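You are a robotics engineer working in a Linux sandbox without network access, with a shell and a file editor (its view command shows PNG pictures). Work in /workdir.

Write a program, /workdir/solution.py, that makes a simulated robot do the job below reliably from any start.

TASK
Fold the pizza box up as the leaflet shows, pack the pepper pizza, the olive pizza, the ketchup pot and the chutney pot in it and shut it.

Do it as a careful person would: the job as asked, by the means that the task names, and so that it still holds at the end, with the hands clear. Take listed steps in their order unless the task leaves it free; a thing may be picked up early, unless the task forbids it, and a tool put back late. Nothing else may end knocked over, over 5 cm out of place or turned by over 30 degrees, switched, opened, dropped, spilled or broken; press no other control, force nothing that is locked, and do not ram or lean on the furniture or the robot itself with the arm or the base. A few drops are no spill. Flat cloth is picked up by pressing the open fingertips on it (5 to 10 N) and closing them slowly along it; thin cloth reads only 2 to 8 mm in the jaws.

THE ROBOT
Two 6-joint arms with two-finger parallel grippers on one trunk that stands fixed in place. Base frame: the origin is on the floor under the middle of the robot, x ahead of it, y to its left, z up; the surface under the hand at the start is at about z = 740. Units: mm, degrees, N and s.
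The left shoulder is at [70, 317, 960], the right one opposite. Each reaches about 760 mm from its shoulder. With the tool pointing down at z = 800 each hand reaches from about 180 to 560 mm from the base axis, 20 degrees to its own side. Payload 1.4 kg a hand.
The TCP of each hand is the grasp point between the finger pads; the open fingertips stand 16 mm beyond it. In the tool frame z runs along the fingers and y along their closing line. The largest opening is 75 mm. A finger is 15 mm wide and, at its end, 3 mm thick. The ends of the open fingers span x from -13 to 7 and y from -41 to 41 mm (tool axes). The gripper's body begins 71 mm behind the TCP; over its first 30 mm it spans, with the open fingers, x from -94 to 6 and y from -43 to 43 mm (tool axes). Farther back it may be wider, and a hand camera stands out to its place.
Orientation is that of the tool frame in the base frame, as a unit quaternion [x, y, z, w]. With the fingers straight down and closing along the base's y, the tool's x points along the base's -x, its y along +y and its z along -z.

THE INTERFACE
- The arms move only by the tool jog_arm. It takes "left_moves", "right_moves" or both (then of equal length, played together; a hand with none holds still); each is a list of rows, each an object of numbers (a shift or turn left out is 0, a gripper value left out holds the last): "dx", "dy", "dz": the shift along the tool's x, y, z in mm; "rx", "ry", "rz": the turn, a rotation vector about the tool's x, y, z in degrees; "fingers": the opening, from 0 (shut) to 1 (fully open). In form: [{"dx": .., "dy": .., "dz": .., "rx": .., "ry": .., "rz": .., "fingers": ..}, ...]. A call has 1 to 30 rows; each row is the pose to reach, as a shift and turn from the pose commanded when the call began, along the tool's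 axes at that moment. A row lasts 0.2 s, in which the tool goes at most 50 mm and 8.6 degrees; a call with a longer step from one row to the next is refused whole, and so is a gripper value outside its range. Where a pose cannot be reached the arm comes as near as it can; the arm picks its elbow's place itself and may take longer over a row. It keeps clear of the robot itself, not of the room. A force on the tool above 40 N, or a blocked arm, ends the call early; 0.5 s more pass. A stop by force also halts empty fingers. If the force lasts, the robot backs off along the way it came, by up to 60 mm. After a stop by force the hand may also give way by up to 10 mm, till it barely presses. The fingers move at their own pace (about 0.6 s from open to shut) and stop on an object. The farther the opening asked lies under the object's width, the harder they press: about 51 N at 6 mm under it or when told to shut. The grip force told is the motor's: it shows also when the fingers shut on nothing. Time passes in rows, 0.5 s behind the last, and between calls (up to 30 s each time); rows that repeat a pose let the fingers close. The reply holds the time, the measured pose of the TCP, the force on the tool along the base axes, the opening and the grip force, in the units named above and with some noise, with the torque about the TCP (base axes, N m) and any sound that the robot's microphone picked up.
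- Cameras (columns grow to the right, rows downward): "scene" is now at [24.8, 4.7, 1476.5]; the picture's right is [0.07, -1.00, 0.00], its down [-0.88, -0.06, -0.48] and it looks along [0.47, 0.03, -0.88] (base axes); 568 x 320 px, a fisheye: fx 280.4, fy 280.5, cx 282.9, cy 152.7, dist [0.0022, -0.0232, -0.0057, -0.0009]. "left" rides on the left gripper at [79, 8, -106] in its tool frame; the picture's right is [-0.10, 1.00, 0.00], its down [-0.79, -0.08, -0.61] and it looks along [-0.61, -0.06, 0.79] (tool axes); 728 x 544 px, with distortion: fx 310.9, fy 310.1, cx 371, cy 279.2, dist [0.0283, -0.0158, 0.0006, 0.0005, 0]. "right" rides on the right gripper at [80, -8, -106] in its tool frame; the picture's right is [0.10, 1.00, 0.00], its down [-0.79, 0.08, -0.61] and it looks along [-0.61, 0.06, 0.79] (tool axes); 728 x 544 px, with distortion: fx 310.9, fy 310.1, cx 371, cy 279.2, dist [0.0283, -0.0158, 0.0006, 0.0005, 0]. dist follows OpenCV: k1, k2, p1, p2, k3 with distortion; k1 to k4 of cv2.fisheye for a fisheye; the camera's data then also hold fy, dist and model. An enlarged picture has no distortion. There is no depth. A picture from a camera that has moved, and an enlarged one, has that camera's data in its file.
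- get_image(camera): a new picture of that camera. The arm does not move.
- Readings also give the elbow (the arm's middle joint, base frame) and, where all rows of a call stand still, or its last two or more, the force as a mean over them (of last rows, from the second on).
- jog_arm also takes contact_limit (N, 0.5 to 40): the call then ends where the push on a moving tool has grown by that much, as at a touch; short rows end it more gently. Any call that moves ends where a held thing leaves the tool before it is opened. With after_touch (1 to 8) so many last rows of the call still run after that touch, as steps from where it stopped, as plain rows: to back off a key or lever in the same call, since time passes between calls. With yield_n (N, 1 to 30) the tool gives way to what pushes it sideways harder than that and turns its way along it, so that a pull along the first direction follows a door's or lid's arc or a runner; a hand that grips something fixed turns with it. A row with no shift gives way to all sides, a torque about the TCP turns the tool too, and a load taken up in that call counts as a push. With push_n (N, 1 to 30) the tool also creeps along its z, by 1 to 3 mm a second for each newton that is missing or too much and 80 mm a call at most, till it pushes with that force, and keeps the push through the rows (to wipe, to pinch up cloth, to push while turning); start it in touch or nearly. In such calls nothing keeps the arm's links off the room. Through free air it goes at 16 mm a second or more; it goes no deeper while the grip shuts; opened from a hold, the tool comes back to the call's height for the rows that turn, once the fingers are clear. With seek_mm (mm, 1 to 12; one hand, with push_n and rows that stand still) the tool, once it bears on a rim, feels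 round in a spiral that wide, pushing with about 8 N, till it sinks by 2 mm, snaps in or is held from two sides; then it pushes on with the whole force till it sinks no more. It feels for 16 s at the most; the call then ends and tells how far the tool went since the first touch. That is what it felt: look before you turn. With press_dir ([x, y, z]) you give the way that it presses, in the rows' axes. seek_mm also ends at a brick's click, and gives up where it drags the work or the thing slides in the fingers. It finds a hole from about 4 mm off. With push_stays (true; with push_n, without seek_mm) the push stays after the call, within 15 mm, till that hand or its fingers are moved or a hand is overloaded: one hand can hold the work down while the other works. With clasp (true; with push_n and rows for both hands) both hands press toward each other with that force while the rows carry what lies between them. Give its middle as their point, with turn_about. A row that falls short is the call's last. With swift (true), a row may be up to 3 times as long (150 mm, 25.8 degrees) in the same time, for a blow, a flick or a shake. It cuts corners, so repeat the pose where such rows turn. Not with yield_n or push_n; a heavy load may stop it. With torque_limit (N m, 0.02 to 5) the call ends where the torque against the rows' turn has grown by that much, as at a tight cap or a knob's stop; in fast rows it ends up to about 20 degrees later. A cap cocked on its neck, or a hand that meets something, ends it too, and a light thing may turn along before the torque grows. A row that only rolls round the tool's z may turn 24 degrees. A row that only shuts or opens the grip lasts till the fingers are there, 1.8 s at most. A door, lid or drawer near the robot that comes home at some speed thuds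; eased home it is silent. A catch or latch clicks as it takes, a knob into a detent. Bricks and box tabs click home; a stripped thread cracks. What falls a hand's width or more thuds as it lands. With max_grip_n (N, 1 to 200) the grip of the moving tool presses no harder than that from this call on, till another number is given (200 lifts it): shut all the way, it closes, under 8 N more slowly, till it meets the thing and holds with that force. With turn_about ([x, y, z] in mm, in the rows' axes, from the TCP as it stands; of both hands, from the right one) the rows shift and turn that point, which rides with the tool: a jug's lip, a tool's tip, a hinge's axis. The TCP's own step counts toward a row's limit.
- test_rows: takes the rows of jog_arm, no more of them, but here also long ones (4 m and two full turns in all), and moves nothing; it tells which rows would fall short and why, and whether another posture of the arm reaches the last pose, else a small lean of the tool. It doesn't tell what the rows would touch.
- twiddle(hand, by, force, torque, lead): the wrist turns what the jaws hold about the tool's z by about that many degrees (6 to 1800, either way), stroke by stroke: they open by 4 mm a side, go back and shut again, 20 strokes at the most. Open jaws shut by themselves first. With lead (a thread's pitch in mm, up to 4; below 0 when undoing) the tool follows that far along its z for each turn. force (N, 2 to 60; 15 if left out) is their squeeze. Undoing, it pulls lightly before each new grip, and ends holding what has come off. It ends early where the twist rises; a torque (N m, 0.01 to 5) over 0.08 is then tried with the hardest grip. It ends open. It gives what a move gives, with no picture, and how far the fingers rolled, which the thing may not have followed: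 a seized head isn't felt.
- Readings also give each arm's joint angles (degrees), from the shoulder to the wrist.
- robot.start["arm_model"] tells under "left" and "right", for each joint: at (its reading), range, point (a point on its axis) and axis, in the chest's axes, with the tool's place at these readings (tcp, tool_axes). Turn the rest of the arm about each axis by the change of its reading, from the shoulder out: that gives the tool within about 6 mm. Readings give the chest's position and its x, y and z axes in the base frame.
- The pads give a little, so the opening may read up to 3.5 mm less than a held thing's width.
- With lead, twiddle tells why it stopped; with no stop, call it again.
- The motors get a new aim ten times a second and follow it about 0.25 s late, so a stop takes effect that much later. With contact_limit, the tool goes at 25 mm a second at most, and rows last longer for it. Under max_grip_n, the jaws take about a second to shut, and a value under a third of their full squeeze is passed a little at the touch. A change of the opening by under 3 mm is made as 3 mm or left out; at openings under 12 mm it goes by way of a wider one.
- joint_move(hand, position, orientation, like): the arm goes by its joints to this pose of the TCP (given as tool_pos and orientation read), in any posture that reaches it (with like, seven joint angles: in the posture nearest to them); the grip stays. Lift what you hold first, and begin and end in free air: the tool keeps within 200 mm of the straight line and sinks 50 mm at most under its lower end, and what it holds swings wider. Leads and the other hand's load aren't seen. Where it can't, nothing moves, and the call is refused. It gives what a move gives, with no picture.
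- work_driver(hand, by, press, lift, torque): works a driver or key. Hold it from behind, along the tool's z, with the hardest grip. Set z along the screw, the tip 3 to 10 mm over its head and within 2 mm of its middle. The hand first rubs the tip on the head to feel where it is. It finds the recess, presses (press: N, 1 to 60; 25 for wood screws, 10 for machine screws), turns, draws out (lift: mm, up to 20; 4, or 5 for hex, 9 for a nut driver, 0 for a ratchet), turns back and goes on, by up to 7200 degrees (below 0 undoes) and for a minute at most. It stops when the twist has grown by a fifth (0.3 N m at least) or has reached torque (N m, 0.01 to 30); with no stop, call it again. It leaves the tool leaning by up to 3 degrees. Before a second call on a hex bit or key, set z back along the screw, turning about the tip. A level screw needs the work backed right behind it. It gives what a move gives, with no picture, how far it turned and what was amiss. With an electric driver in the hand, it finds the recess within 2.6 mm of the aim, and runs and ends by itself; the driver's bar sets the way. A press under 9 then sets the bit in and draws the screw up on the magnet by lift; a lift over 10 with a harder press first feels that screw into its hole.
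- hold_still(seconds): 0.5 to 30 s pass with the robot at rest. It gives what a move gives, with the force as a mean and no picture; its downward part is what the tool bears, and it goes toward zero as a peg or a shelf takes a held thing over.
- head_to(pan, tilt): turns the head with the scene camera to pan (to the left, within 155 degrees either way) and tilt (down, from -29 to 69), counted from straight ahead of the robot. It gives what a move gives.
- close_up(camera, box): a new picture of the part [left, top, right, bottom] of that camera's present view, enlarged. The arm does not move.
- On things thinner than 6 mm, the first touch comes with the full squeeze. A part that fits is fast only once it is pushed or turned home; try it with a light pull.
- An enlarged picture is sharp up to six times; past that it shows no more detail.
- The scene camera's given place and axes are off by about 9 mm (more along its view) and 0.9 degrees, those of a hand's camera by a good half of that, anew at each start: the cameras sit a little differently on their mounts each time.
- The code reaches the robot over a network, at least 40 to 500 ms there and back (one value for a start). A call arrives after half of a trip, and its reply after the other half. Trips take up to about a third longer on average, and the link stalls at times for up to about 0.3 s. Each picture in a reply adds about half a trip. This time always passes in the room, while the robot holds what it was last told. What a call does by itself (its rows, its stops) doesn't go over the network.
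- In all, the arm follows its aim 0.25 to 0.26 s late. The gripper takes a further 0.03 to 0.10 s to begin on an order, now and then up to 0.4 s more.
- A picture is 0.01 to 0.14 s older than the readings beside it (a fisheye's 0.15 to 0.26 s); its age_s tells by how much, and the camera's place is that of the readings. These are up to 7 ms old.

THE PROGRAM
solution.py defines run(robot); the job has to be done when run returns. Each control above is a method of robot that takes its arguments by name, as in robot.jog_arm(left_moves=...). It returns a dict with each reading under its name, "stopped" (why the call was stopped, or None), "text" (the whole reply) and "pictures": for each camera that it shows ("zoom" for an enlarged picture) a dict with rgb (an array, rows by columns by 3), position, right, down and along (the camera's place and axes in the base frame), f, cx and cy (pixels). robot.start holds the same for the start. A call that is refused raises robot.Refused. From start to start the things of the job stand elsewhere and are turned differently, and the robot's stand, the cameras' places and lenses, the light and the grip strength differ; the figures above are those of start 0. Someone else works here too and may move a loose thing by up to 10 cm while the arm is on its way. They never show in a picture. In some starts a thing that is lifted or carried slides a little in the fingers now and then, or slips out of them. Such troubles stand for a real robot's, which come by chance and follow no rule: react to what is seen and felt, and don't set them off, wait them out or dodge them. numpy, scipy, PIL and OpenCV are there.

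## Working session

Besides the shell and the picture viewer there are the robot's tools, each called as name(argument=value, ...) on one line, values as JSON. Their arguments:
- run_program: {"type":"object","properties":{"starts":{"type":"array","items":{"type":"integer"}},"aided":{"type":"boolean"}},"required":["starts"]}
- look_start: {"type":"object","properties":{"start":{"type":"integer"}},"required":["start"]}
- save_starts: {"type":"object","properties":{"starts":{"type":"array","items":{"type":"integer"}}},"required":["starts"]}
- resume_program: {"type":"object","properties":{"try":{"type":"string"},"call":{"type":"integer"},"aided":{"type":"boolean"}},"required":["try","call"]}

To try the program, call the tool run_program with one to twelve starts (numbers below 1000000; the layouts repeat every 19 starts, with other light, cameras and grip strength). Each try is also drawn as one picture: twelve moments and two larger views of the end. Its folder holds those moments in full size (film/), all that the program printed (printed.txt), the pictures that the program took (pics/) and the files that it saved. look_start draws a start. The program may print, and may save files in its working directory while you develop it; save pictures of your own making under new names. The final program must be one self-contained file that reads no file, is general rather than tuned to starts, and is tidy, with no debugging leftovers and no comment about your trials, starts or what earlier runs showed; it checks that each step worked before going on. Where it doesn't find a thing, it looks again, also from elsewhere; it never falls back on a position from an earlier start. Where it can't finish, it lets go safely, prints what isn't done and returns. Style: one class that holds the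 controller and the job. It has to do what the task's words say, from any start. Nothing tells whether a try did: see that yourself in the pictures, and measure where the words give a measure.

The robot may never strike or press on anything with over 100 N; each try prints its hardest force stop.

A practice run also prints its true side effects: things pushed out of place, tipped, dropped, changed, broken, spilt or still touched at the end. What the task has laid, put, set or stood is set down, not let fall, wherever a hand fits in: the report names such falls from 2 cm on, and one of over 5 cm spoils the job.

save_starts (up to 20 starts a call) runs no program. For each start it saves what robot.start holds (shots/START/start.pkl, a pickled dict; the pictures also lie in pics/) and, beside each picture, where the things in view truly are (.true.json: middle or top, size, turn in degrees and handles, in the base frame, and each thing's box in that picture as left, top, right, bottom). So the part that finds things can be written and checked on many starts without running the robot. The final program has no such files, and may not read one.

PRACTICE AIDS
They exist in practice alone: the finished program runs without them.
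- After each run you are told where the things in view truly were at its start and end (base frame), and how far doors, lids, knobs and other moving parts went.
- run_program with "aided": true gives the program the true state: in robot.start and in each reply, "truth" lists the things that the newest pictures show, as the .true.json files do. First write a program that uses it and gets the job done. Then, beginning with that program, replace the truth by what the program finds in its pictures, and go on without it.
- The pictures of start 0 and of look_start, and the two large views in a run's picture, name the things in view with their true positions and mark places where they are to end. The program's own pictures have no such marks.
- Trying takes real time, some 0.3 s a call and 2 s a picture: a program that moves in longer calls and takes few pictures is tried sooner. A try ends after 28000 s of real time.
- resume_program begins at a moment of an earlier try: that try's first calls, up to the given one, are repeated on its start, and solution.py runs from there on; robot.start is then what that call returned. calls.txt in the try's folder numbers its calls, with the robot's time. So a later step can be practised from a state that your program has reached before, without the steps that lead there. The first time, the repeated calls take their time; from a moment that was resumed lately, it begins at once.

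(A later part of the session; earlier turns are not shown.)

run_program(starts=[58,62,65,66,68,70,73,75,48,50,53,55], aided=true)

```text
start 58: the program crashed; ended at 84 s after 37 calls; force stops 0; side effects: none; picture: runs/083_start58/film.png
truly, at the start (base frame, mm): pizza box middle [336.0, -200.0, 741.0], turned 153.0 degrees; pepper pizza middle [398.0, 214.0, 755.0], turned 68.0 degrees; pizza box inside top [335.0, -202.0, 743.0], turned 153.0 degrees; olive pizza middle [478.0, 184.0, 755.0], turned 72.0 degrees; ketchup pot middle [566.0, 111.0, 760.0], turned 70.0 degrees; chutney pot middle [593.0, 182.0, 760.0], turned 70.0 degrees; blue t-shirt middle [413.0, 549.0, 772.0], its own corners (two of the hem, then the upper outer ends) [[334.0, 545.0, 741.0], [406.0, 553.0, 741.0], [462.0, 451.0, 741.0], [358.0, 626.0, 741.0]], the middle of its top edge [497.0, 527.0, 745.0], 20% lying open; pizza box front wall middle [392.0, -92.0, 741.0], turned to -0.0 degrees (shut 90.0, open 0.0); pizza box right front ear middle [280.0, -33.0, 741.0], turned to -0.0 degrees (shut 90.0, open 0.0); pizza box right side middle [223.0, -142.0, 741.0], turned to 0.0 degrees (shut 90.0, open 0.0); pizza box wall top middle [405.0, -67.0, 741.0], turned to -0.0 degrees (shut 90.0, open 0.0); pizza box inner wall middle [418.0, -42.0, 741.0], turned to 0.0 degrees (shut 90.0, open 0.0); pizza box left front ear middle [504.0, -150.0, 741.0], turned to -0.0 degrees (shut 90.0, open 0.0); pizza box back wall middle [280.0, -308.0, 741.0], turned to -0.0 degrees (shut 90.0, open 0.0); pizza box left side middle [448.0, -258.0, 741.0], turned to 0.0 degrees (shut 90.0, open 0.0); pizza box left back ear middle [392.0, -366.0, 741.0], turned to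 0.0 degrees (shut 90.0, open 0.0)
truly, at the end (base frame, mm): pizza box middle [336.0, -200.0, 741.0], turned 153.0 degrees; pepper pizza middle [398.0, 214.0, 755.0], turned 68.0 degrees; pizza box inside top [335.0, -202.0, 743.0], turned 153.0 degrees; olive pizza middle [478.0, 184.0, 755.0], turned 72.0 degrees; ketchup pot middle [566.0, 111.0, 760.0], turned 70.0 degrees; chutney pot middle [593.0, 182.0, 760.0], turned 70.0 degrees; pizza box lid flap middle [174.0, -511.0, 741.0], turned to 0.0 degrees (shut 90.0, open 0.0); pizza box lid middle [226.0, -412.0, 741.0], turned to -0.0 degrees (shut 90.0, open 0.0); pizza box right lid wing middle [121.0, -361.0, 741.0], turned to 0.0 degrees (shut 90.0, open 0.0); pizza box left lid wing middle [328.0, -468.0, 741.0], turned to 0.0 degrees (shut 90.0, open 0.0); pizza box back wall middle [280.0, -308.0, 741.0], turned to -0.0 degrees (shut 90.0, open 0.0); blue t-shirt middle [413.0, 549.0, 772.0], its own corners (two of the hem, then the upper outer ends) [[334.0, 545.0, 741.0], [406.0, 553.0, 741.0], [462.0, 451.0, 741.0], [358.0, 626.0, 741.0]], the middle of its top edge [497.0, 527.0, 745.0], 20% lying open; pizza box right back ear middle [167.0, -249.0, 741.0], turned to 0.0 degrees (shut 90.0, open 0.0); pizza box left back ear middle [392.0, -366.0, 741.0], turned to 0.0 degrees (shut 90.0, open 0.0)
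truly, parts that move: pizza box front wall turns from 90 (shut) to 0 (open) degrees: -0 at the start, -0 to -0 on the way, -0 at the end; pizza box right front ear turns from 90 (shut) to 0 (open) degrees: -0 at the start, -0 to -0 on the way, -0 at the end; pizza box right side turns from 90 (shut) to 0 (open) degrees: 0 at the start, 0 to 0 on the way, 0 at the end; pizza box wall top turns from 90 (shut) to 0 (open) degrees: -0 at the start, -0 to -0 on the way, -0 at the end; pizza box inner wall turns from 90 (shut) to 0 (open) degrees: 0 at the start, 0 to 0 on the way, 0 at the end; pizza box left front ear turns from 90 (shut) to 0 (open) degrees: -0 at the start, -0 to -0 on the way, -0 at the end; pizza box back wall turns from 90 (shut) to 0 (open) degrees: -0 at the start, -0 to -0 on the way, -0 at the end; pizza box left side turns from 90 (shut) to 0 (open) degrees: 0 at the start, 0 to 0 on the way, 0 at the end
Traceback (most recent call last):
  File "solution.py", line 2480, in run
    s.do_job()
    ~~~~~~~~^^
  File "solution.py", line 2374, in do_job
    self.get_ready()
    ~~~~~~~~~~~~~~^^
  File "solution.py", line 2316, in get_ready
    self.calibrate()
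    ~~~~~~~~~~~~~~^^
  File "solution.py", line 2443, in calibrate
    fits,tips=super().calibrate()
              ~~~~~~~~~~~~~~~~~^^
  File "solution.py", line 897, in calibrate
    pose, _, score = next(self.box_fits())
                     ~~~~^^^^^^^^^^^^^^^^^
  File "solution.py", line 2019, in box_fits
    yield self.fit_box(view, self.doubts)
          ~~~~~~~~~~~~^^^^^^^^^^^^^^^^^^^
  File "solution.py", line 2458, in fit_box
    if view.get('recorded') is None: s.record('box',view,doubt=doubt); view['recorded']=s.recs
                                     ~~~~~~~~^^^^^^^^^^^^^^^^^^^^^^^^
  File "solution.py", line 2454, in record
    tbox=s.mapped('pizza box') if s.aided() else s.box,tang=s.tang(),tthings={n:s.mapped(n) for n in list(PLACES)+['serving tray'] if n in s.T},**k),open(f'rec_{s.calls:04d}_{s.recs:03d}.pkl','wb'))
         ~~~~~~~~^^^^^^^^^^^^^
  File "solution.py", line 2441, in mapped
    t=s.T[n]; p=s.absolute(s.relative(vec(*t['centre'][:2],t['yaw']),s.zero[0]),s.zero[1]); return p
                                                                     ~~~~~~^^^
TypeError: 'NoneType' object is not subscriptable

start 62: the program crashed; ended at 75 s after 37 calls; force stops 0; side effects: none; picture: runs/083_start62/film.png
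truly, at the start (base frame, mm): pizza box middle [396.0, -22.0, 741.0], turned 149.0 degrees; pepper pizza middle [697.0, 324.0, 755.0], turned -9.0 degrees; pizza box inside top [395.0, -24.0, 743.0], turned 149.0 degrees; olive pizza middle [687.0, 239.0, 755.0], turned -5.0 degrees; ketchup pot middle [636.0, 136.0, 760.0], turned -7.0 degrees; chutney pot middle [712.0, 127.0, 760.0], turned -7.0 degrees; pizza box right front ear middle [349.0, 148.0, 741.0], turned to -0.0 degrees (shut 90.0, open 0.0); pizza box inner wall middle [486.0, 131.0, 741.0], turned to 0.0 degrees (shut 90.0, open 0.0); pizza box wall top middle [472.0, 107.0, 741.0], turned to -0.0 degrees (shut 90.0, open 0.0); pizza box front wall middle [458.0, 83.0, 741.0], turned to -0.0 degrees (shut 90.0, open 0.0); pizza box right side middle [287.0, 42.0, 741.0], turned to 0.0 degrees (shut 90.0, open 0.0); pizza box right back ear middle [225.0, -62.0, 741.0], turned to 0.0 degrees (shut 90.0, open 0.0); pizza box back wall middle [334.0, -127.0, 741.0], turned to -0.0 degrees (shut 90.0, open 0.0); pizza box right lid wing middle [172.0, -171.0, 741.0], turned to 0.0 degrees (shut 90.0, open 0.0); pizza box lid middle [274.0, -227.0, 741.0], turned to 0.0 degrees (shut 90.0, open 0.0); pizza box left back ear middle [443.0, -191.0, 741.0], turned to 0.0 degrees (shut 90.0, open 0.0)
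truly, at the end (base frame, mm): pizza box middle [396.0, -22.0, 741.0], turned 149.0 degrees; pepper pizza middle [697.0, 324.0, 755.0], turned -9.0 degrees; pizza box inside top [395.0, -24.0, 743.0], turned 149.0 degrees; olive pizza middle [687.0, 239.0, 755.0], turned -5.0 degrees; ketchup pot middle [636.0, 136.0, 760.0], turned -7.0 degrees; chutney pot middle [712.0, 127.0, 760.0], turned -7.0 degrees; pizza box lid flap middle [217.0, -323.0, 741.0], turned to 0.0 degrees (shut 90.0, open 0.0); pizza box lid middle [274.0, -227.0, 741.0], turned to 0.0 degrees (shut 90.0, open 0.0); pizza box left lid wing middle [373.0, -289.0, 741.0], turned to 0.0 degrees (shut 90.0, open 0.0); pizza box right lid wing middle [172.0, -171.0, 741.0], turned to 0.0 degrees (shut 90.0, open 0.0)
truly, parts that move: pizza box right front ear turns from 90 (shut) to 0 (open) degrees: -0 at the start, -0 to -0 on the way, -0 at the end; pizza box inner wall turns from 90 (shut) to 0 (open) degrees: 0 at the start, 0 to 0 on the way, 0 at the end; pizza box wall top turns from 90 (shut) to 0 (open) degrees: -0 at the start, -0 to -0 on the way, -0 at the end; pizza box front wall turns from 90 (shut) to 0 (open) degrees: -0 at the start, -0 to -0 on the way, -0 at the end; pizza box right side turns from 90 (shut) to 0 (open) degrees: 0 at the start, 0 to 0 on the way, 0 at the end; pizza box right back ear turns from 90 (shut) to 0 (open) degrees: 0 at the start, 0 to 0 on the way, 0 at the end; pizza box back wall turns from 90 (shut) to 0 (open) degrees: -0 at the start, -0 to -0 on the way, -0 at the end; pizza box right lid wing turns from 90 (shut) to 0 (open) degrees: 0 at the start, 0 to 0 on the way, 0 at the end
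Traceback (most recent call last):
  File "solution.py", line 2480, in run
    s.do_job()
    ~~~~~~~~^^
  File "solution.py", line 2374, in do_job
    self.get_ready()
    ~~~~~~~~~~~~~~^^
  File "solution.py", line 2316, in get_ready
    self.calibrate()
    ~~~~~~~~~~~~~~^^
  File "solution.py", line 2443, in calibrate
    fits,tips=super().calibrate()
              ~~~~~~~~~~~~~~~~~^^
  File "solution.py", line 897, in calibrate
    pose, _, score = next(self.box_fits())
                     ~~~~^^^^^^^^^^^^^^^^^
  File "solution.py", line 2019, in box_fits
    yield self.fit_box(view, self.doubts)
          ~~~~~~~~~~~~^^^^^^^^^^^^^^^^^^^
  File "solution.py", line 2458, in fit_box
    if view.get('recorded') is None: s.record('box',view,doubt=doubt); view['recorded']=s.recs
                                     ~~~~~~~~^^^^^^^^^^^^^^^^^^^^^^^^
  File "solution.py", line 2454, in record
    tbox=s.mapped('pizza box') if s.aided() else s.box,tang=s.tang(),tthings={n:s.mapped(n) for n in list(PLACES)+['serving tray'] if n in s.T},**k),open(f'rec_{s.calls:04d}_{s.recs:03d}.pkl','wb'))
         ~~~~~~~~^^^^^^^^^^^^^
  File "solution.py", line 2441, in mapped
    t=s.T[n]; p=s.absolute(s.relative(vec(*t['centre'][:2],t['yaw']),s.zero[0]),s.zero[1]); return p
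                                                                     ~~~~~~^^^
TypeError: 'NoneType' object is not subscriptable

start 65: the program crashed; ended at 74 s after 37 calls; force stops 0; side effects: none; picture: runs/083_start65/film.png
truly, at the start (base frame, mm): pizza box middle [340.0, -9.0, 741.0], turned 137.0 degrees; pepper pizza middle [720.0, -13.0, 755.0], turned 178.0 degrees; pizza box inside top [338.0, -10.0, 743.0], turned 137.0 degrees; olive pizza middle [719.0, 73.0, 755.0], turned -178.0 degrees; ketchup pot middle [757.0, 181.0, 760.0], turned -180.0 degrees; chutney pot middle [681.0, 181.0, 760.0], turned -180.0 degrees; pizza box back wall middle [256.0, -98.0, 741.0], turned to -0.0 degrees (shut 90.0, open 0.0); pizza box left back ear middle [349.0, -184.0, 741.0], turned to 0.0 degrees (shut 90.0, open 0.0); pizza box left side middle [432.0, -96.0, 741.0], turned to 0.0 degrees (shut 90.0, open 0.0); pizza box right side middle [247.0, 77.0, 741.0], turned to 0.0 degrees (shut 90.0, open 0.0); pizza box lid middle [177.0, -183.0, 741.0], turned to 0.0 degrees (shut 90.0, open 0.0); pizza box front wall middle [423.0, 80.0, 741.0], turned to -0.0 degrees (shut 90.0, open 0.0); pizza box left lid wing middle [259.0, -265.0, 741.0], turned to 0.0 degrees (shut 90.0, open 0.0); pizza box left front ear middle [516.0, -6.0, 741.0], turned to -0.0 degrees (shut 90.0, open 0.0); pizza box wall top middle [442.0, 100.0, 741.0], turned to -0.0 degrees (shut 90.0, open 0.0); pizza box inner wall middle [461.0, 121.0, 741.0], turned to 0.0 degrees (shut 90.0, open 0.0)
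truly, at the end (base frame, mm): pizza box middle [340.0, -9.0, 741.0], turned 137.0 degrees; pepper pizza middle [720.0, -13.0, 755.0], turned 178.0 degrees; pizza box inside top [338.0, -10.0, 743.0], turned 137.0 degrees; olive pizza middle [719.0, 73.0, 755.0], turned -178.0 degrees; ketchup pot middle [757.0, 181.0, 760.0], turned -180.0 degrees; chutney pot middle [681.0, 181.0, 760.0], turned -180.0 degrees; pizza box left lid wing middle [259.0, -265.0, 741.0], turned to 0.0 degrees (shut 90.0, open 0.0); pizza box lid middle [177.0, -183.0, 741.0], turned to 0.0 degrees (shut 90.0, open 0.0)
truly, parts that move: pizza box back wall turns from 90 (shut) to 0 (open) degrees: -0 at the start, -0 to -0 on the way, -0 at the end; pizza box left back ear turns from 90 (shut) to 0 (open) degrees: 0 at the start, 0 to 0 on the way, 0 at the end; pizza box left side turns from 90 (shut) to 0 (open) degrees: 0 at the start, 0 to 0 on the way, 0 at the end; pizza box right side turns from 90 (shut) to 0 (open) degrees: 0 at the start, 0 to 0 on the way, 0 at the end; pizza box lid turns from 90 (shut) to 0 (open) degrees: 0 at the start, 0 to 0 on the way, 0 at the end; pizza box front wall turns from 90 (shut) to 0 (open) degrees: -0 at the start, -0 to -0 on the way, -0 at the end; pizza box left lid wing turns from 90 (shut) to 0 (open) degrees: 0 at the start, 0 to 0 on the way, 0 at the end; pizza box left front ear turns from 90 (shut) to 0 (open) degrees: -0 at the start, -0 to -0 on the way, -0 at the end
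Traceback (most recent call last):
  File "solution.py", line 2480, in run
    s.do_job()
    ~~~~~~~~^^
  File "solution.py", line 2374, in do_job
    self.get_ready()
    ~~~~~~~~~~~~~~^^
  File "solution.py", line 2316, in get_ready
    self.calibrate()
    ~~~~~~~~~~~~~~^^
  File "solution.py", line 2443, in calibrate
    fits,tips=super().calibrate()
              ~~~~~~~~~~~~~~~~~^^
  File "solution.py", line 897, in calibrate
    pose, _, score = next(self.box_fits())
                     ~~~~^^^^^^^^^^^^^^^^^
  File "solution.py", line 2019, in box_fits
    yield self.fit_box(view, self.doubts)
          ~~~~~~~~~~~~^^^^^^^^^^^^^^^^^^^
  File "solution.py", line 2458, in fit_box
    if view.get('recorded') is None: s.record('box',view,doubt=doubt); view['recorded']=s.recs
                                     ~~~~~~~~^^^^^^^^^^^^^^^^^^^^^^^^
  File "solution.py", line 2454, in record
    tbox=s.mapped('pizza box') if s.aided() else s.box,tang=s.tang(),tthings={n:s.mapped(n) for n in list(PLACES)+['serving tray'] if n in s.T},**k),open(f'rec_{s.calls:04d}_{s.recs:03d}.pkl','wb'))
         ~~~~~~~~^^^^^^^^^^^^^
  File "solution.py", line 2441, in mapped
    t=s.T[n]; p=s.absolute(s.relative(vec(*t['centre'][:2],t['yaw']),s.zero[0]),s.zero[1]); return p
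                                                                     ~~~~~~^^^
TypeError: 'NoneType' object is not subscriptable

start 66: the program crashed; ended at 73 s after 38 calls; force stops 0; side effects: none; picture: runs/083_start66/film.png
truly, at the start (base frame, mm): pizza box middle [303.0, -124.0, 741.0], turned 148.0 degrees; pepper pizza middle [748.0, 64.0, 755.0], turned -127.0 degrees; pizza box inside top [302.0, -125.0, 743.0], turned 148.0 degrees; olive pizza middle [677.0, 113.0, 755.0], turned -123.0 degrees; ketchup pot middle [610.0, 206.0, 760.0], turned -125.0 degrees; chutney pot middle [567.0, 144.0, 760.0], turned -125.0 degrees; pizza box front wall middle [368.0, -21.0, 741.0], turned to -0.0 degrees (shut 90.0, open 0.0); pizza box left side middle [410.0, -191.0, 741.0], turned to 0.0 degrees (shut 90.0, open 0.0); pizza box right side middle [196.0, -56.0, 741.0], turned to 0.0 degrees (shut 90.0, open 0.0); pizza box back wall middle [238.0, -227.0, 741.0], turned to -0.0 degrees (shut 90.0, open 0.0); pizza box wall top middle [383.0, 3.0, 741.0], turned to -0.0 degrees (shut 90.0, open 0.0); pizza box inner wall middle [398.0, 27.0, 741.0], turned to 0.0 degrees (shut 90.0, open 0.0); pizza box right front ear middle [261.0, 47.0, 741.0], turned to -0.0 degrees (shut 90.0, open 0.0); pizza box left front ear middle [475.0, -87.0, 741.0], turned to -0.0 degrees (shut 90.0, open 0.0); pizza box left back ear middle [346.0, -294.0, 741.0], turned to 0.0 degrees (shut 90.0, open 0.0); box leaflet middle [468.0, -375.0, 873.0], turned -130.0 degrees
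truly, at the end (base frame, mm): pizza box middle [303.0, -124.0, 741.0], turned 148.0 degrees; pepper pizza middle [748.0, 64.0, 755.0], turned -127.0 degrees; pizza box inside top [302.0, -125.0, 743.0], turned 148.0 degrees; olive pizza middle [677.0, 113.0, 755.0], turned -123.0 degrees; ketchup pot middle [610.0, 206.0, 760.0], turned -125.0 degrees; chutney pot middle [567.0, 144.0, 760.0], turned -125.0 degrees; pizza box lid flap middle [117.0, -420.0, 741.0], turned to 0.0 degrees (shut 90.0, open 0.0); pizza box lid middle [176.0, -325.0, 741.0], turned to 0.0 degrees (shut 90.0, open 0.0); pizza box left lid wing middle [273.0, -390.0, 741.0], turned to 0.0 degrees (shut 90.0, open 0.0); pizza box back wall middle [238.0, -227.0, 741.0], turned to -0.0 degrees (shut 90.0, open 0.0); pizza box left back ear middle [346.0, -294.0, 741.0], turned to 0.0 degrees (shut 90.0, open 0.0); box leaflet middle [468.0, -375.0, 873.0], turned -130.0 degrees
truly, parts that move: pizza box front wall turns from 90 (shut) to 0 (open) degrees: -0 at the start, -0 to -0 on the way, -0 at the end; pizza box left side turns from 90 (shut) to 0 (open) degrees: 0 at the start, 0 to 0 on the way, 0 at the end; pizza box right side turns from 90 (shut) to 0 (open) degrees: 0 at the start, 0 to 0 on the way, 0 at the end; pizza box back wall turns from 90 (shut) to 0 (open) degrees: -0 at the start, -0 to -0 on the way, -0 at the end; pizza box wall top turns from 90 (shut) to 0 (open) degrees: -0 at the start, -0 to -0 on the way, -0 at the end; pizza box inner wall turns from 90 (shut) to 0 (open) degrees: 0 at the start, 0 to 0 on the way, 0 at the end; pizza box right front ear turns from 90 (shut) to 0 (open) degrees: -0 at the start, -0 to -0 on the way, -0 at the end; pizza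 box left front ear turns from 90 (shut) to 0 (open) degrees: -0 at the start, -0 to -0 on the way, -0 at the end
Traceback (most recent call last):
  File "solution.py", line 2480, in run
    s.do_job()
    ~~~~~~~~^^
  File "solution.py", line 2374, in do_job
    self.get_ready()
    ~~~~~~~~~~~~~~^^
  File "solution.py", line 2316, in get_ready
    self.calibrate()
    ~~~~~~~~~~~~~~^^
  File "solution.py", line 2443, in calibrate
    fits,tips=super().calibrate()
              ~~~~~~~~~~~~~~~~~^^
  File "solution.py", line 897, in calibrate
    pose, _, score = next(self.box_fits())
                     ~~~~^^^^^^^^^^^^^^^^^
  File "solution.py", line 2019, in box_fits
    yield self.fit_box(view, self.doubts)
          ~~~~~~~~~~~~^^^^^^^^^^^^^^^^^^^
  File "solution.py", line 2458, in fit_box
    if view.get('recorded') is None: s.record('box',view,doubt=doubt); view['recorded']=s.recs
                                     ~~~~~~~~^^^^^^^^^^^^^^^^^^^^^^^^
  File "solution.py", line 2454, in record
    tbox=s.mapped('pizza box') if s.aided() else s.box,tang=s.tang(),tthings={n:s.mapped(n) for n in list(PLACES)+['serving tray'] if n in s.T},**k),open(f'rec_{s.calls:04d}_{s.recs:03d}.pkl','wb'))
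         ~~~~~~~~^^^^^^^^^^^^^
  File "solution.py", line 2441, in mapped
    t=s.T[n]; p=s.absolute(s.relative(vec(*t['centre'][:2],t['yaw']),s.zero[0]),s.zero[1]); return p
                                                                     ~~~~~~^^^
TypeError: 'NoneType' object is not subscriptable

start 68: the program crashed; ended at 73 s after 37 calls; force stops 0; side effects: none; picture: runs/083_start68/film.png
truly, at the start (base frame, mm): pizza box middle [323.0, -77.0, 741.0], turned 136.0 degrees; pepper pizza middle [721.0, 257.0, 755.0], turned -62.0 degrees; pizza box inside top [321.0, -78.0, 743.0], turned 136.0 degrees; olive pizza middle [647.0, 214.0, 755.0], turned -58.0 degrees; ketchup pot middle [534.0, 192.0, 760.0], turned -60.0 degrees; chutney pot middle [573.0, 126.0, 760.0], turned -60.0 degrees; pizza box right side middle [232.0, 11.0, 741.0], turned to 0.0 degrees (shut 90.0, open 0.0); pizza box right front ear middle [317.0, 99.0, 741.0], turned to -0.0 degrees (shut 90.0, open 0.0); pizza box right back ear middle [147.0, -76.0, 741.0], turned to 0.0 degrees (shut 90.0, open 0.0); pizza box back wall middle [238.0, -165.0, 741.0], turned to -0.0 degrees (shut 90.0, open 0.0); pizza box front wall middle [407.0, 10.0, 741.0], turned to -0.0 degrees (shut 90.0, open 0.0); pizza box inner wall middle [447.0, 51.0, 741.0], turned to 0.0 degrees (shut 90.0, open 0.0); pizza box wall top middle [427.0, 31.0, 741.0], turned to -0.0 degrees (shut 90.0, open 0.0); pizza box left side middle [414.0, -165.0, 741.0], turned to 0.0 degrees (shut 90.0, open 0.0); pizza box left back ear middle [329.0, -252.0, 741.0], turned to 0.0 degrees (shut 90.0, open 0.0); pizza box left front ear middle [499.0, -77.0, 741.0], turned to -0.0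 degrees (shut 90.0, open 0.0)
truly, at the end (base frame, mm): pizza box middle [323.0, -77.0, 741.0], turned 136.0 degrees; pepper pizza middle [721.0, 257.0, 755.0], turned -62.0 degrees; pizza box inside top [321.0, -78.0, 743.0], turned 136.0 degrees; olive pizza middle [647.0, 214.0, 755.0], turned -58.0 degrees; ketchup pot middle [534.0, 192.0, 760.0], turned -60.0 degrees; chutney pot middle [573.0, 126.0, 760.0], turned -60.0 degrees; pizza box left lid wing middle [238.0, -332.0, 741.0], turned to 0.0 degrees (shut 90.0, open 0.0); pizza box lid middle [157.0, -248.0, 741.0], turned to 0.0 degrees (shut 90.0, open 0.0); pizza box left back ear middle [329.0, -252.0, 741.0], turned to 0.0 degrees (shut 90.0, open 0.0)
truly, parts that move: pizza box right side turns from 90 (shut) to 0 (open) degrees: 0 at the start, 0 to 0 on the way, 0 at the end; pizza box right front ear turns from 90 (shut) to 0 (open) degrees: -0 at the start, -0 to -0 on the way, -0 at the end; pizza box right back ear turns from 90 (shut) to 0 (open) degrees: 0 at the start, 0 to 0 on the way, 0 at the end; pizza box back wall turns from 90 (shut) to 0 (open) degrees: -0 at the start, -0 to -0 on the way, -0 at the end; pizza box front wall turns from 90 (shut) to 0 (open) degrees: -0 at the start, -0 to -0 on the way, -0 at the end; pizza box inner wall turns from 90 (shut) to 0 (open) degrees: 0 at the start, 0 to 0 on the way, 0 at the end; pizza box wall top turns from 90 (shut) to 0 (open) degrees: -0 at the start, -0 to -0 on the way, -0 at the end; pizza box left side turns from 90 (shut) to 0 (open) degrees: 0 at the start, 0 to 0 on the way, 0 at the end
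Traceback (most recent call last):
  File "solution.py", line 2480, in run
    s.do_job()
    ~~~~~~~~^^
  File "solution.py", line 2374, in do_job
    self.get_ready()
    ~~~~~~~~~~~~~~^^
  File "solution.py", line 2316, in get_ready
    self.calibrate()
    ~~~~~~~~~~~~~~^^
  File "solution.py", line 2443, in calibrate
    fits,tips=super().calibrate()
              ~~~~~~~~~~~~~~~~~^^
  File "solution.py", line 897, in calibrate
    pose, _, score = next(self.box_fits())
                     ~~~~^^^^^^^^^^^^^^^^^
  File "solution.py", line 2019, in box_fits
    yield self.fit_box(view, self.doubts)
          ~~~~~~~~~~~~^^^^^^^^^^^^^^^^^^^
  File "solution.py", line 2458, in fit_box
    if view.get('recorded') is None: s.record('box',view,doubt=doubt); view['recorded']=s.recs
                                     ~~~~~~~~^^^^^^^^^^^^^^^^^^^^^^^^
  File "solution.py", line 2454, in record
    tbox=s.mapped('pizza box') if s.aided() else s.box,tang=s.tang(),tthings={n:s.mapped(n) for n in list(PLACES)+['serving tray'] if n in s.T},**k),open(f'rec_{s.calls:04d}_{s.recs:03d}.pkl','wb'))
         ~~~~~~~~^^^^^^^^^^^^^
  File "solution.py", line 2441, in mapped
    t=s.T[n]; p=s.absolute(s.relative(vec(*t['centre'][:2],t['yaw']),s.zero[0]),s.zero[1]); return p
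                                                                     ~~~~~~^^^
TypeError: 'NoneType' object is not subscriptable

start 70: the program crashed; ended at 67 s after 37 calls; force stops 0; side effects: none; picture: runs/083_start70/film.png
truly, at the start (base frame, mm): pizza box middle [351.0, -171.0, 741.0], turned 138.0 degrees; pepper pizza middle [541.0, 117.0, 755.0], turned 97.0 degrees; pizza box inside top [349.0, -172.0, 743.0], turned 138.0 degrees; olive pizza middle [625.0, 131.0, 755.0], turned 101.0 degrees; ketchup pot middle [738.0, 112.0, 760.0], turned 99.0 degrees; chutney pot middle [726.0, 187.0, 760.0], turned 99.0 degrees; pizza box right side middle [256.0, -87.0, 741.0], turned to 0.0 degrees (shut 90.0, open 0.0); pizza box right front ear middle [337.0, 5.0, 741.0], turned to -0.0 degrees (shut 90.0, open 0.0); pizza box front wall middle [431.0, -80.0, 741.0], turned to -0.0 degrees (shut 90.0, open 0.0); pizza box wall top middle [450.0, -58.0, 741.0], turned to -0.0 degrees (shut 90.0, open 0.0); pizza box inner wall middle [469.0, -38.0, 741.0], turned to 0.0 degrees (shut 90.0, open 0.0); pizza box back wall middle [270.0, -262.0, 741.0], turned to -0.0 degrees (shut 90.0, open 0.0); pizza box left side middle [445.0, -255.0, 741.0], turned to 0.0 degrees (shut 90.0, open 0.0); pizza box left front ear middle [527.0, -163.0, 741.0], turned to -0.0 degrees (shut 90.0, open 0.0); pizza box left back ear middle [365.0, -345.0, 741.0], turned to 0.0 degrees (shut 90.0, open 0.0); pizza box lid middle [193.0, -349.0, 741.0], turned to 0.0 degrees (shut 90.0, open 0.0)
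truly, at the end (base frame, mm): pizza box middle [351.0, -171.0, 741.0], turned 138.0 degrees; pepper pizza middle [541.0, 117.0, 755.0], turned 97.0 degrees; pizza box inside top [349.0, -172.0, 743.0], turned 138.0 degrees; olive pizza middle [625.0, 131.0, 755.0], turned 101.0 degrees; ketchup pot middle [738.0, 112.0, 760.0], turned 99.0 degrees; chutney pot middle [726.0, 187.0, 760.0], turned 99.0 degrees; pizza box lid flap middle [118.0, -433.0, 741.0], turned to 0.0 degrees (shut 90.0, open 0.0); pizza box left lid wing middle [278.0, -429.0, 741.0], turned to 0.0 degrees (shut 90.0, open 0.0); pizza box lid middle [193.0, -349.0, 741.0], turned to 0.0 degrees (shut 90.0, open 0.0); pizza box back wall middle [270.0, -262.0, 741.0], turned to -0.0 degrees (shut 90.0, open 0.0); pizza box left back ear middle [365.0, -345.0, 741.0], turned to 0.0 degrees (shut 90.0, open 0.0); pizza box right back ear middle [176.0, -178.0, 741.0], turned to 0.0 degrees (shut 90.0, open 0.0)
truly, parts that move: pizza box right side turns from 90 (shut) to 0 (open) degrees: 0 at the start, 0 to 0 on the way, 0 at the end; pizza box right front ear turns from 90 (shut) to 0 (open) degrees: -0 at the start, -0 to -0 on the way, -0 at the end; pizza box front wall turns from 90 (shut) to 0 (open) degrees: -0 at the start, -0 to -0 on the way, -0 at the end; pizza box wall top turns from 90 (shut) to 0 (open) degrees: -0 at the start, -0 to -0 on the way, -0 at the end; pizza box inner wall turns from 90 (shut) to 0 (open) degrees: 0 at the start, 0 to 0 on the way, 0 at the end; pizza box back wall turns from 90 (shut) to 0 (open) degrees: -0 at the start, -0 to -0 on the way, -0 at the end; pizza box left side turns from 90 (shut) to 0 (open) degrees: 0 at the start, 0 to 0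 on the way, 0 at the end; pizza box left front ear turns from 90 (shut) to 0 (open) degrees: -0 at the start, -0 to -0 on the way, -0 at the end
Traceback (most recent call last):
  File "solution.py", line 2480, in run
    s.do_job()
    ~~~~~~~~^^
  File "solution.py", line 2374, in do_job
    self.get_ready()
    ~~~~~~~~~~~~~~^^
  File "solution.py", line 2316, in get_ready
    self.calibrate()
    ~~~~~~~~~~~~~~^^
  File "solution.py", line 2443, in calibrate
    fits,tips=super().calibrate()
              ~~~~~~~~~~~~~~~~~^^
  File "solution.py", line 897, in calibrate
    pose, _, score = next(self.box_fits())
                     ~~~~^^^^^^^^^^^^^^^^^
  File "solution.py", line 2019, in box_fits
    yield self.fit_box(view, self.doubts)
          ~~~~~~~~~~~~^^^^^^^^^^^^^^^^^^^
  File "solution.py", line 2458, in fit_box
    if view.get('recorded') is None: s.record('box',view,doubt=doubt); view['recorded']=s.recs
                                     ~~~~~~~~^^^^^^^^^^^^^^^^^^^^^^^^
  File "solution.py", line 2454, in record
    tbox=s.mapped('pizza box') if s.aided() else s.box,tang=s.tang(),tthings={n:s.mapped(n) for n in list(PLACES)+['serving tray'] if n in s.T},**k),open(f'rec_{s.calls:04d}_{s.recs:03d}.pkl','wb'))
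         ~~~~~~~~^^^^^^^^^^^^^
  File "solution.py", line 2441, in mapped
    t=s.T[n]; p=s.absolute(s.relative(vec(*t['centre'][:2],t['yaw']),s.zero[0]),s.zero[1]); return p
                                                                     ~~~~~~^^^
TypeError: 'NoneType' object is not subscriptable

start 73: the program crashed; ended at 71 s after 37 calls; force stops 0; side effects: none; picture: runs/083_start73/film.png
truly, at the start (base frame, mm): pizza box middle [350.0, -106.0, 741.0], turned 124.0 degrees; pepper pizza middle [506.0, 109.0, 755.0], turned 136.0 degrees; pizza box inside top [349.0, -107.0, 743.0], turned 124.0 degrees; olive pizza middle [563.0, 173.0, 755.0], turned 140.0 degrees; ketchup pot middle [664.0, 227.0, 760.0], turned 138.0 degrees; chutney pot middle [608.0, 278.0, 760.0], turned 138.0 degrees; pizza box back wall middle [250.0, -175.0, 741.0], turned to -0.0 degrees (shut 90.0, open 0.0); pizza box right side middle [279.0, -2.0, 741.0], turned to 0.0 degrees (shut 90.0, open 0.0); pizza box right front ear middle [380.0, 67.0, 741.0], turned to -0.0 degrees (shut 90.0, open 0.0); pizza box left side middle [422.0, -211.0, 741.0], turned to 0.0 degrees (shut 90.0, open 0.0); pizza box right back ear middle [179.0, -70.0, 741.0], turned to 0.0 degrees (shut 90.0, open 0.0); pizza box front wall middle [451.0, -38.0, 741.0], turned to -0.0 degrees (shut 90.0, open 0.0); pizza box left back ear middle [321.0, -279.0, 741.0], turned to 0.0 degrees (shut 90.0, open 0.0); pizza box wall top middle [474.0, -22.0, 741.0], turned to -0.0 degrees (shut 90.0, open 0.0); pizza box lid middle [153.0, -241.0, 741.0], turned to 0.0 degrees (shut 90.0, open 0.0); pizza box left front ear middle [523.0, -142.0, 741.0], turned to -0.0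 degrees (shut 90.0, open 0.0)
truly, at the end (base frame, mm): pizza box middle [350.0, -106.0, 741.0], turned 124.0 degrees; pepper pizza middle [506.0, 109.0, 755.0], turned 136.0 degrees; pizza box inside top [349.0, -107.0, 743.0], turned 124.0 degrees; olive pizza middle [563.0, 173.0, 755.0], turned 140.0 degrees; ketchup pot middle [664.0, 227.0, 760.0], turned 138.0 degrees; chutney pot middle [608.0, 278.0, 760.0], turned 138.0 degrees; pizza box left lid wing middle [216.0, -339.0, 741.0], turned to 0.0 degrees (shut 90.0, open 0.0); pizza box lid middle [153.0, -241.0, 741.0], turned to 0.0 degrees (shut 90.0, open 0.0); pizza box left back ear middle [321.0, -279.0, 741.0], turned to 0.0 degrees (shut 90.0, open 0.0)
truly, parts that move: pizza box back wall turns from 90 (shut) to 0 (open) degrees: -0 at the start, -0 to -0 on the way, -0 at the end; pizza box right side turns from 90 (shut) to 0 (open) degrees: 0 at the start, 0 to 0 on the way, 0 at the end; pizza box right front ear turns from 90 (shut) to 0 (open) degrees: -0 at the start, -0 to -0 on the way, -0 at the end; pizza box left side turns from 90 (shut) to 0 (open) degrees: 0 at the start, 0 to 0 on the way, 0 at the end; pizza box right back ear turns from 90 (shut) to 0 (open) degrees: 0 at the start, 0 to 0 on the way, 0 at the end; pizza box front wall turns from 90 (shut) to 0 (open) degrees: -0 at the start, -0 to -0 on the way, -0 at the end; pizza box left back ear turns from 90 (shut) to 0 (open) degrees: 0 at the start, 0 to 0 on the way, 0 at the end; pizza box wall top turns from 90 (shut) to 0 (open) degrees: -0 at the start, -0 to -0 on the way, -0 at the end
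Traceback (most recent call last):
  File "solution.py", line 2480, in run
    s.do_job()
    ~~~~~~~~^^
  File "solution.py", line 2374, in do_job
    self.get_ready()
    ~~~~~~~~~~~~~~^^
  File "solution.py", line 2316, in get_ready
    self.calibrate()
    ~~~~~~~~~~~~~~^^
  File "solution.py", line 2443, in calibrate
    fits,tips=super().calibrate()
              ~~~~~~~~~~~~~~~~~^^
  File "solution.py", line 897, in calibrate
    pose, _, score = next(self.box_fits())
                     ~~~~^^^^^^^^^^^^^^^^^
  File "solution.py", line 2019, in box_fits
    yield self.fit_box(view, self.doubts)
          ~~~~~~~~~~~~^^^^^^^^^^^^^^^^^^^
  File "solution.py", line 2458, in fit_box
    if view.get('recorded') is None: s.record('box',view,doubt=doubt); view['recorded']=s.recs
                                     ~~~~~~~~^^^^^^^^^^^^^^^^^^^^^^^^
  File "solution.py", line 2454, in record
    tbox=s.mapped('pizza box') if s.aided() else s.box,tang=s.tang(),tthings={n:s.mapped(n) for n in list(PLACES)+['serving tray'] if n in s.T},**k),open(f'rec_{s.calls:04d}_{s.recs:03d}.pkl','wb'))
         ~~~~~~~~^^^^^^^^^^^^^
  File "solution.py", line 2441, in mapped
    t=s.T[n]; p=s.absolute(s.relative(vec(*t['centre'][:2],t['yaw']),s.zero[0]),s.zero[1]); return p
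                                                                     ~~~~~~^^^
TypeError: 'NoneType' object is not subscriptable

start 75: the program crashed; ended at 81 s after 38 calls; force stops 0; side effects: none; picture: runs/083_start75/film.png
truly, at the start (base frame, mm): pizza box middle [361.0, -158.0, 741.0], turned 115.0 degrees; pepper pizza middle [542.0, 107.0, 755.0], turned 107.0 degrees; pizza box inside top [360.0, -159.0, 743.0], turned 115.0 degrees; olive pizza middle [623.0, 135.0, 755.0], turned 111.0 degrees; ketchup pot middle [738.0, 135.0, 760.0], turned 109.0 degrees; chutney pot middle [713.0, 206.0, 760.0], turned 109.0 degrees; pizza box right back ear middle [198.0, -95.0, 741.0], turned to 0.0 degrees (shut 90.0, open 0.0); pizza box right side middle [307.0, -43.0, 741.0], turned to 0.0 degrees (shut 90.0, open 0.0); pizza box back wall middle [251.0, -210.0, 741.0], turned to -0.0 degrees (shut 90.0, open 0.0); pizza box right lid wing middle [93.0, -155.0, 741.0], turned to 0.0 degrees (shut 90.0, open 0.0); pizza box right front ear middle [419.0, 8.0, 741.0], turned to -0.0 degrees (shut 90.0, open 0.0); pizza box lid middle [145.0, -259.0, 741.0], turned to -0.0 degrees (shut 90.0, open 0.0); pizza box front wall middle [471.0, -107.0, 741.0], turned to -0.0 degrees (shut 90.0, open 0.0); pizza box left back ear middle [305.0, -324.0, 741.0], turned to 0.0 degrees (shut 90.0, open 0.0); pizza box left side middle [415.0, -273.0, 741.0], turned to 0.0 degrees (shut 90.0, open 0.0); pizza box wall top middle [497.0, -95.0, 741.0], turned to -0.0 degrees (shut 90.0, open 0.0)
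truly, at the end (base frame, mm): pizza box middle [361.0, -158.0, 741.0], turned 115.0 degrees; pepper pizza middle [542.0, 107.0, 755.0], turned 107.0 degrees; pizza box inside top [360.0, -159.0, 743.0], turned 115.0 degrees; olive pizza middle [623.0, 135.0, 755.0], turned 111.0 degrees; ketchup pot middle [738.0, 135.0, 760.0], turned 109.0 degrees; chutney pot middle [713.0, 206.0, 760.0], turned 109.0 degrees; pizza box left lid wing middle [191.0, -366.0, 741.0], turned to 0.0 degrees (shut 90.0, open 0.0); pizza box lid middle [145.0, -259.0, 741.0], turned to -0.0 degrees (shut 90.0, open 0.0); pizza box left back ear middle [305.0, -324.0, 741.0], turned to 0.0 degrees (shut 90.0, open 0.0); pizza box back wall middle [251.0, -210.0, 741.0], turned to -0.0 degrees (shut 90.0, open 0.0)
truly, parts that move: pizza box right back ear turns from 90 (shut) to 0 (open) degrees: 0 at the start, 0 to 0 on the way, 0 at the end; pizza box right side turns from 90 (shut) to 0 (open) degrees: 0 at the start, 0 to 0 on the way, 0 at the end; pizza box back wall turns from 90 (shut) to 0 (open) degrees: -0 at the start, -0 to -0 on the way, -0 at the end; pizza box right lid wing turns from 90 (shut) to 0 (open) degrees: 0 at the start, 0 to 0 on the way, 0 at the end; pizza box right front ear turns from 90 (shut) to 0 (open) degrees: -0 at the start, -0 to -0 on the way, -0 at the end; pizza box lid turns from 90 (shut) to 0 (open) degrees: -0 at the start, -0 to -0 on the way, -0 at the end; pizza box front wall turns from 90 (shut) to 0 (open) degrees: -0 at the start, -0 to -0 on the way, -0 at the end; pizza box left back ear turns from 90 (shut) to 0 (open) degrees: 0 at the start, 0 to 0 on the way, 0 at the end
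Traceback (most recent call last):
  File "solution.py", line 2480, in run
    s.do_job()
    ~~~~~~~~^^
  File "solution.py", line 2374, in do_job
    self.get_ready()
    ~~~~~~~~~~~~~~^^
  File "solution.py", line 2316, in get_ready
    self.calibrate()
    ~~~~~~~~~~~~~~^^
  File "solution.py", line 2443, in calibrate
    fits,tips=super().calibrate()
              ~~~~~~~~~~~~~~~~~^^
  File "solution.py", line 897, in calibrate
    pose, _, score = next(self.box_fits())
                     ~~~~^^^^^^^^^^^^^^^^^
  File "solution.py", line 2019, in box_fits
    yield self.fit_box(view, self.doubts)
          ~~~~~~~~~~~~^^^^^^^^^^^^^^^^^^^
  File "solution.py", line 2458, in fit_box
    if view.get('recorded') is None: s.record('box',view,doubt=doubt); view['recorded']=s.recs
                                     ~~~~~~~~^^^^^^^^^^^^^^^^^^^^^^^^
  File "solution.py", line 2454, in record
    tbox=s.mapped('pizza box') if s.aided() else s.box,tang=s.tang(),tthings={n:s.mapped(n) for n in list(PLACES)+['serving tray'] if n in s.T},**k),open(f'rec_{s.calls:04d}_{s.recs:03d}.pkl','wb'))
         ~~~~~~~~^^^^^^^^^^^^^
  File "solution.py", line 2441, in mapped
    t=s.T[n]; p=s.absolute(s.relative(vec(*t['centre'][:2],t['yaw']),s.zero[0]),s.zero[1]); return p
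                                                                     ~~~~~~^^^
TypeError: 'NoneType' object is not subscriptable

start 48: the program crashed; ended at 80 s after 36 calls; force stops 0; side effects: none; picture: runs/083_start48/film.png
truly, at the start (base frame, mm): pizza box middle [283.0, -199.0, 741.0], turned 177.0 degrees; pepper pizza middle [404.0, 98.0, 755.0], turned 107.0 degrees; pizza box inside top [283.0, -201.0, 743.0], turned 177.0 degrees; olive pizza middle [485.0, 126.0, 755.0], turned 111.0 degrees; ketchup pot middle [599.0, 125.0, 760.0], turned 109.0 degrees; chutney pot middle [575.0, 197.0, 760.0], turned 109.0 degrees; pizza box front wall middle [290.0, -78.0, 741.0], turned to -0.0 degrees (shut 90.0, open 0.0); pizza box wall top middle [292.0, -50.0, 741.0], turned to -0.0 degrees (shut 90.0, open 0.0); pizza box left side middle [409.0, -207.0, 741.0], turned to 0.0 degrees (shut 90.0, open 0.0); pizza box inner wall middle [293.0, -22.0, 741.0], turned to 0.0 degrees (shut 90.0, open 0.0); pizza box left front ear middle [416.0, -85.0, 741.0], turned to -0.0 degrees (shut 90.0, open 0.0); pizza box right side middle [156.0, -192.0, 741.0], turned to -0.0 degrees (shut 90.0, open 0.0); pizza box right front ear middle [164.0, -70.0, 741.0], turned to -0.0 degrees (shut 90.0, open 0.0); pizza box back wall middle [276.0, -321.0, 741.0], turned to -0.0 degrees (shut 90.0, open 0.0); pizza box left back ear middle [402.0, -328.0, 741.0], turned to 0.0 degrees (shut 90.0, open 0.0); serving tray middle [502.0, 132.0, 747.0], turned 109.0 degrees
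truly, at the end (base frame, mm): pizza box middle [283.0, -199.0, 741.0], turned 177.0 degrees; pepper pizza middle [404.0, 98.0, 755.0], turned 107.0 degrees; pizza box inside top [283.0, -201.0, 743.0], turned 177.0 degrees; olive pizza middle [485.0, 126.0, 755.0], turned 111.0 degrees; ketchup pot middle [599.0, 125.0, 760.0], turned 109.0 degrees; chutney pot middle [575.0, 197.0, 760.0], turned 109.0 degrees; pizza box right lid wing middle [152.0, -434.0, 741.0], turned to 0.0 degrees (shut 90.0, open 0.0); pizza box lid flap middle [262.0, -549.0, 741.0], turned to 0.0 degrees (shut 90.0, open 0.0); pizza box lid middle [269.0, -437.0, 741.0], turned to 0.0 degrees (shut 90.0, open 0.0); pizza box back wall middle [276.0, -321.0, 741.0], turned to -0.0 degrees (shut 90.0, open 0.0); blue t-shirt middle [413.0, 549.0, 772.0], its own corners (two of the hem, then the upper outer ends) [[334.0, 545.0, 741.0], [406.0, 553.0, 741.0], [462.0, 451.0, 741.0], [358.0, 626.0, 741.0]], the middle of its top edge [497.0, 527.0, 745.0], 20% lying open; pizza box left lid wing middle [385.0, -448.0, 741.0], turned to 0.0 degrees (shut 90.0, open 0.0); pizza box left back ear middle [402.0, -328.0, 741.0], turned to 0.0 degrees (shut 90.0, open 0.0)
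truly, parts that move: pizza box front wall turns from 90 (shut) to 0 (open) degrees: -0 at the start, -0 to -0 on the way, -0 at the end; pizza box wall top turns from 90 (shut) to 0 (open) degrees: -0 at the start, -0 to -0 on the way, -0 at the end; pizza box left side turns from 90 (shut) to 0 (open) degrees: 0 at the start, 0 to 0 on the way, 0 at the end; pizza box inner wall turns from 90 (shut) to 0 (open) degrees: 0 at the start, 0 to 0 on the way, 0 at the end; pizza box left front ear turns from 90 (shut) to 0 (open) degrees: -0 at the start, -0 to -0 on the way, -0 at the end; pizza box right side turns from 90 (shut) to 0 (open) degrees: -0 at the start, -0 to -0 on the way, -0 at the end; pizza box right front ear turns from 90 (shut) to 0 (open) degrees: -0 at the start, -0 to -0 on the way, -0 at the end; pizza box back wall turns from 90 (shut) to 0 (open) degrees: -0 at the start, -0 to -0 on the way, -0 at the end
Traceback (most recent call last):
  File "solution.py", line 2480, in run
    s.do_job()
    ~~~~~~~~^^
  File "solution.py", line 2374, in do_job
    self.get_ready()
    ~~~~~~~~~~~~~~^^
  File "solution.py", line 2316, in get_ready
    self.calibrate()
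    ~~~~~~~~~~~~~~^^
  File "solution.py", line 2443, in calibrate
    fits,tips=super().calibrate()
              ~~~~~~~~~~~~~~~~~^^
  File "solution.py", line 897, in calibrate
    pose, _, score = next(self.box_fits())
                     ~~~~^^^^^^^^^^^^^^^^^
  File "solution.py", line 2019, in box_fits
    yield self.fit_box(view, self.doubts)
          ~~~~~~~~~~~~^^^^^^^^^^^^^^^^^^^
  File "solution.py", line 2458, in fit_box
    if view.get('recorded') is None: s.record('box',view,doubt=doubt); view['recorded']=s.recs
                                     ~~~~~~~~^^^^^^^^^^^^^^^^^^^^^^^^
  File "solution.py", line 2454, in record
    tbox=s.mapped('pizza box') if s.aided() else s.box,tang=s.tang(),tthings={n:s.mapped(n) for n in list(PLACES)+['serving tray'] if n in s.T},**k),open(f'rec_{s.calls:04d}_{s.recs:03d}.pkl','wb'))
         ~~~~~~~~^^^^^^^^^^^^^
  File "solution.py", line 2441, in mapped
    t=s.T[n]; p=s.absolute(s.relative(vec(*t['centre'][:2],t['yaw']),s.zero[0]),s.zero[1]); return p
                                                                     ~~~~~~^^^
TypeError: 'NoneType' object is not subscriptable

start 50: the program crashed; ended at 81 s after 38 calls; force stops 0; side effects: none; picture: runs/083_start50/film.png
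truly, at the start (base frame, mm): pizza box middle [360.0, -79.0, 741.0], turned 134.0 degrees; pepper pizza middle [713.0, -39.0, 755.0], turned -149.0 degrees; pizza box inside top [359.0, -80.0, 743.0], turned 134.0 degrees; olive pizza middle [666.0, 33.0, 755.0], turned -145.0 degrees; ketchup pot middle [638.0, 144.0, 760.0], turned -147.0 degrees; chutney pot middle [575.0, 102.0, 760.0], turned -147.0 degrees; pizza box right front ear middle [359.0, 97.0, 741.0], turned to -0.0 degrees (shut 90.0, open 0.0); pizza box left back ear middle [362.0, -254.0, 741.0], turned to 0.0 degrees (shut 90.0, open 0.0); pizza box back wall middle [273.0, -164.0, 741.0], turned to -0.0 degrees (shut 90.0, open 0.0); pizza box left side middle [449.0, -169.0, 741.0], turned to 0.0 degrees (shut 90.0, open 0.0); pizza box left lid wing middle [269.0, -331.0, 741.0], turned to 0.0 degrees (shut 90.0, open 0.0); pizza box lid middle [190.0, -246.0, 741.0], turned to 0.0 degrees (shut 90.0, open 0.0); pizza box inner wall middle [487.0, 46.0, 741.0], turned to 0.0 degrees (shut 90.0, open 0.0); pizza box right side middle [272.0, 12.0, 741.0], turned to 0.0 degrees (shut 90.0, open 0.0); pizza box wall top middle [467.0, 26.0, 741.0], turned to -0.0 degrees (shut 90.0, open 0.0); pizza box front wall middle [447.0, 6.0, 741.0], turned to -0.0 degrees (shut 90.0, open 0.0)
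truly, at the end (base frame, mm): pizza box middle [360.0, -79.0, 741.0], turned 134.0 degrees; pepper pizza middle [713.0, -39.0, 755.0], turned -149.0 degrees; pizza box inside top [359.0, -80.0, 743.0], turned 134.0 degrees; olive pizza middle [666.0, 33.0, 755.0], turned -145.0 degrees; ketchup pot middle [638.0, 144.0, 760.0], turned -147.0 degrees; chutney pot middle [575.0, 102.0, 760.0], turned -147.0 degrees; pizza box left lid wing middle [269.0, -331.0, 741.0], turned to 0.0 degrees (shut 90.0, open 0.0); pizza box lid middle [190.0, -246.0, 741.0], turned to 0.0 degrees (shut 90.0, open 0.0); box leaflet middle [497.0, -402.0, 873.0], turned -141.0 degrees
truly, parts that move: pizza box right front ear turns from 90 (shut) to 0 (open) degrees: -0 at the start, -0 to -0 on the way, -0 at the end; pizza box left back ear turns from 90 (shut) to 0 (open) degrees: 0 at the start, 0 to 0 on the way, 0 at the end; pizza box back wall turns from 90 (shut) to 0 (open) degrees: -0 at the start, -0 to -0 on the way, -0 at the end; pizza box left side turns from 90 (shut) to 0 (open) degrees: 0 at the start, 0 to 0 on the way, 0 at the end; pizza box left lid wing turns from 90 (shut) to 0 (open) degrees: 0 at the start, 0 to 0 on the way, 0 at the end; pizza box lid turns from 90 (shut) to 0 (open) degrees: 0 at the start, 0 to 0 on the way, 0 at the end; pizza box inner wall turns from 90 (shut) to 0 (open) degrees: 0 at the start, 0 to 0 on the way, 0 at the end; pizza box right side turns from 90 (shut) to 0 (open) degrees: 0 at the start, 0 to 0 on the way, 0 at the end
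Traceback (most recent call last):
  File "solution.py", line 2480, in run
    s.do_job()
    ~~~~~~~~^^
  File "solution.py", line 2374, in do_job
    self.get_ready()
    ~~~~~~~~~~~~~~^^
  File "solution.py", line 2316, in get_ready
    self.calibrate()
    ~~~~~~~~~~~~~~^^
  File "solution.py", line 2443, in calibrate
    fits,tips=super().calibrate()
              ~~~~~~~~~~~~~~~~~^^
  File "solution.py", line 897, in calibrate
    pose, _, score = next(self.box_fits())
                     ~~~~^^^^^^^^^^^^^^^^^
  File "solution.py", line 2019, in box_fits
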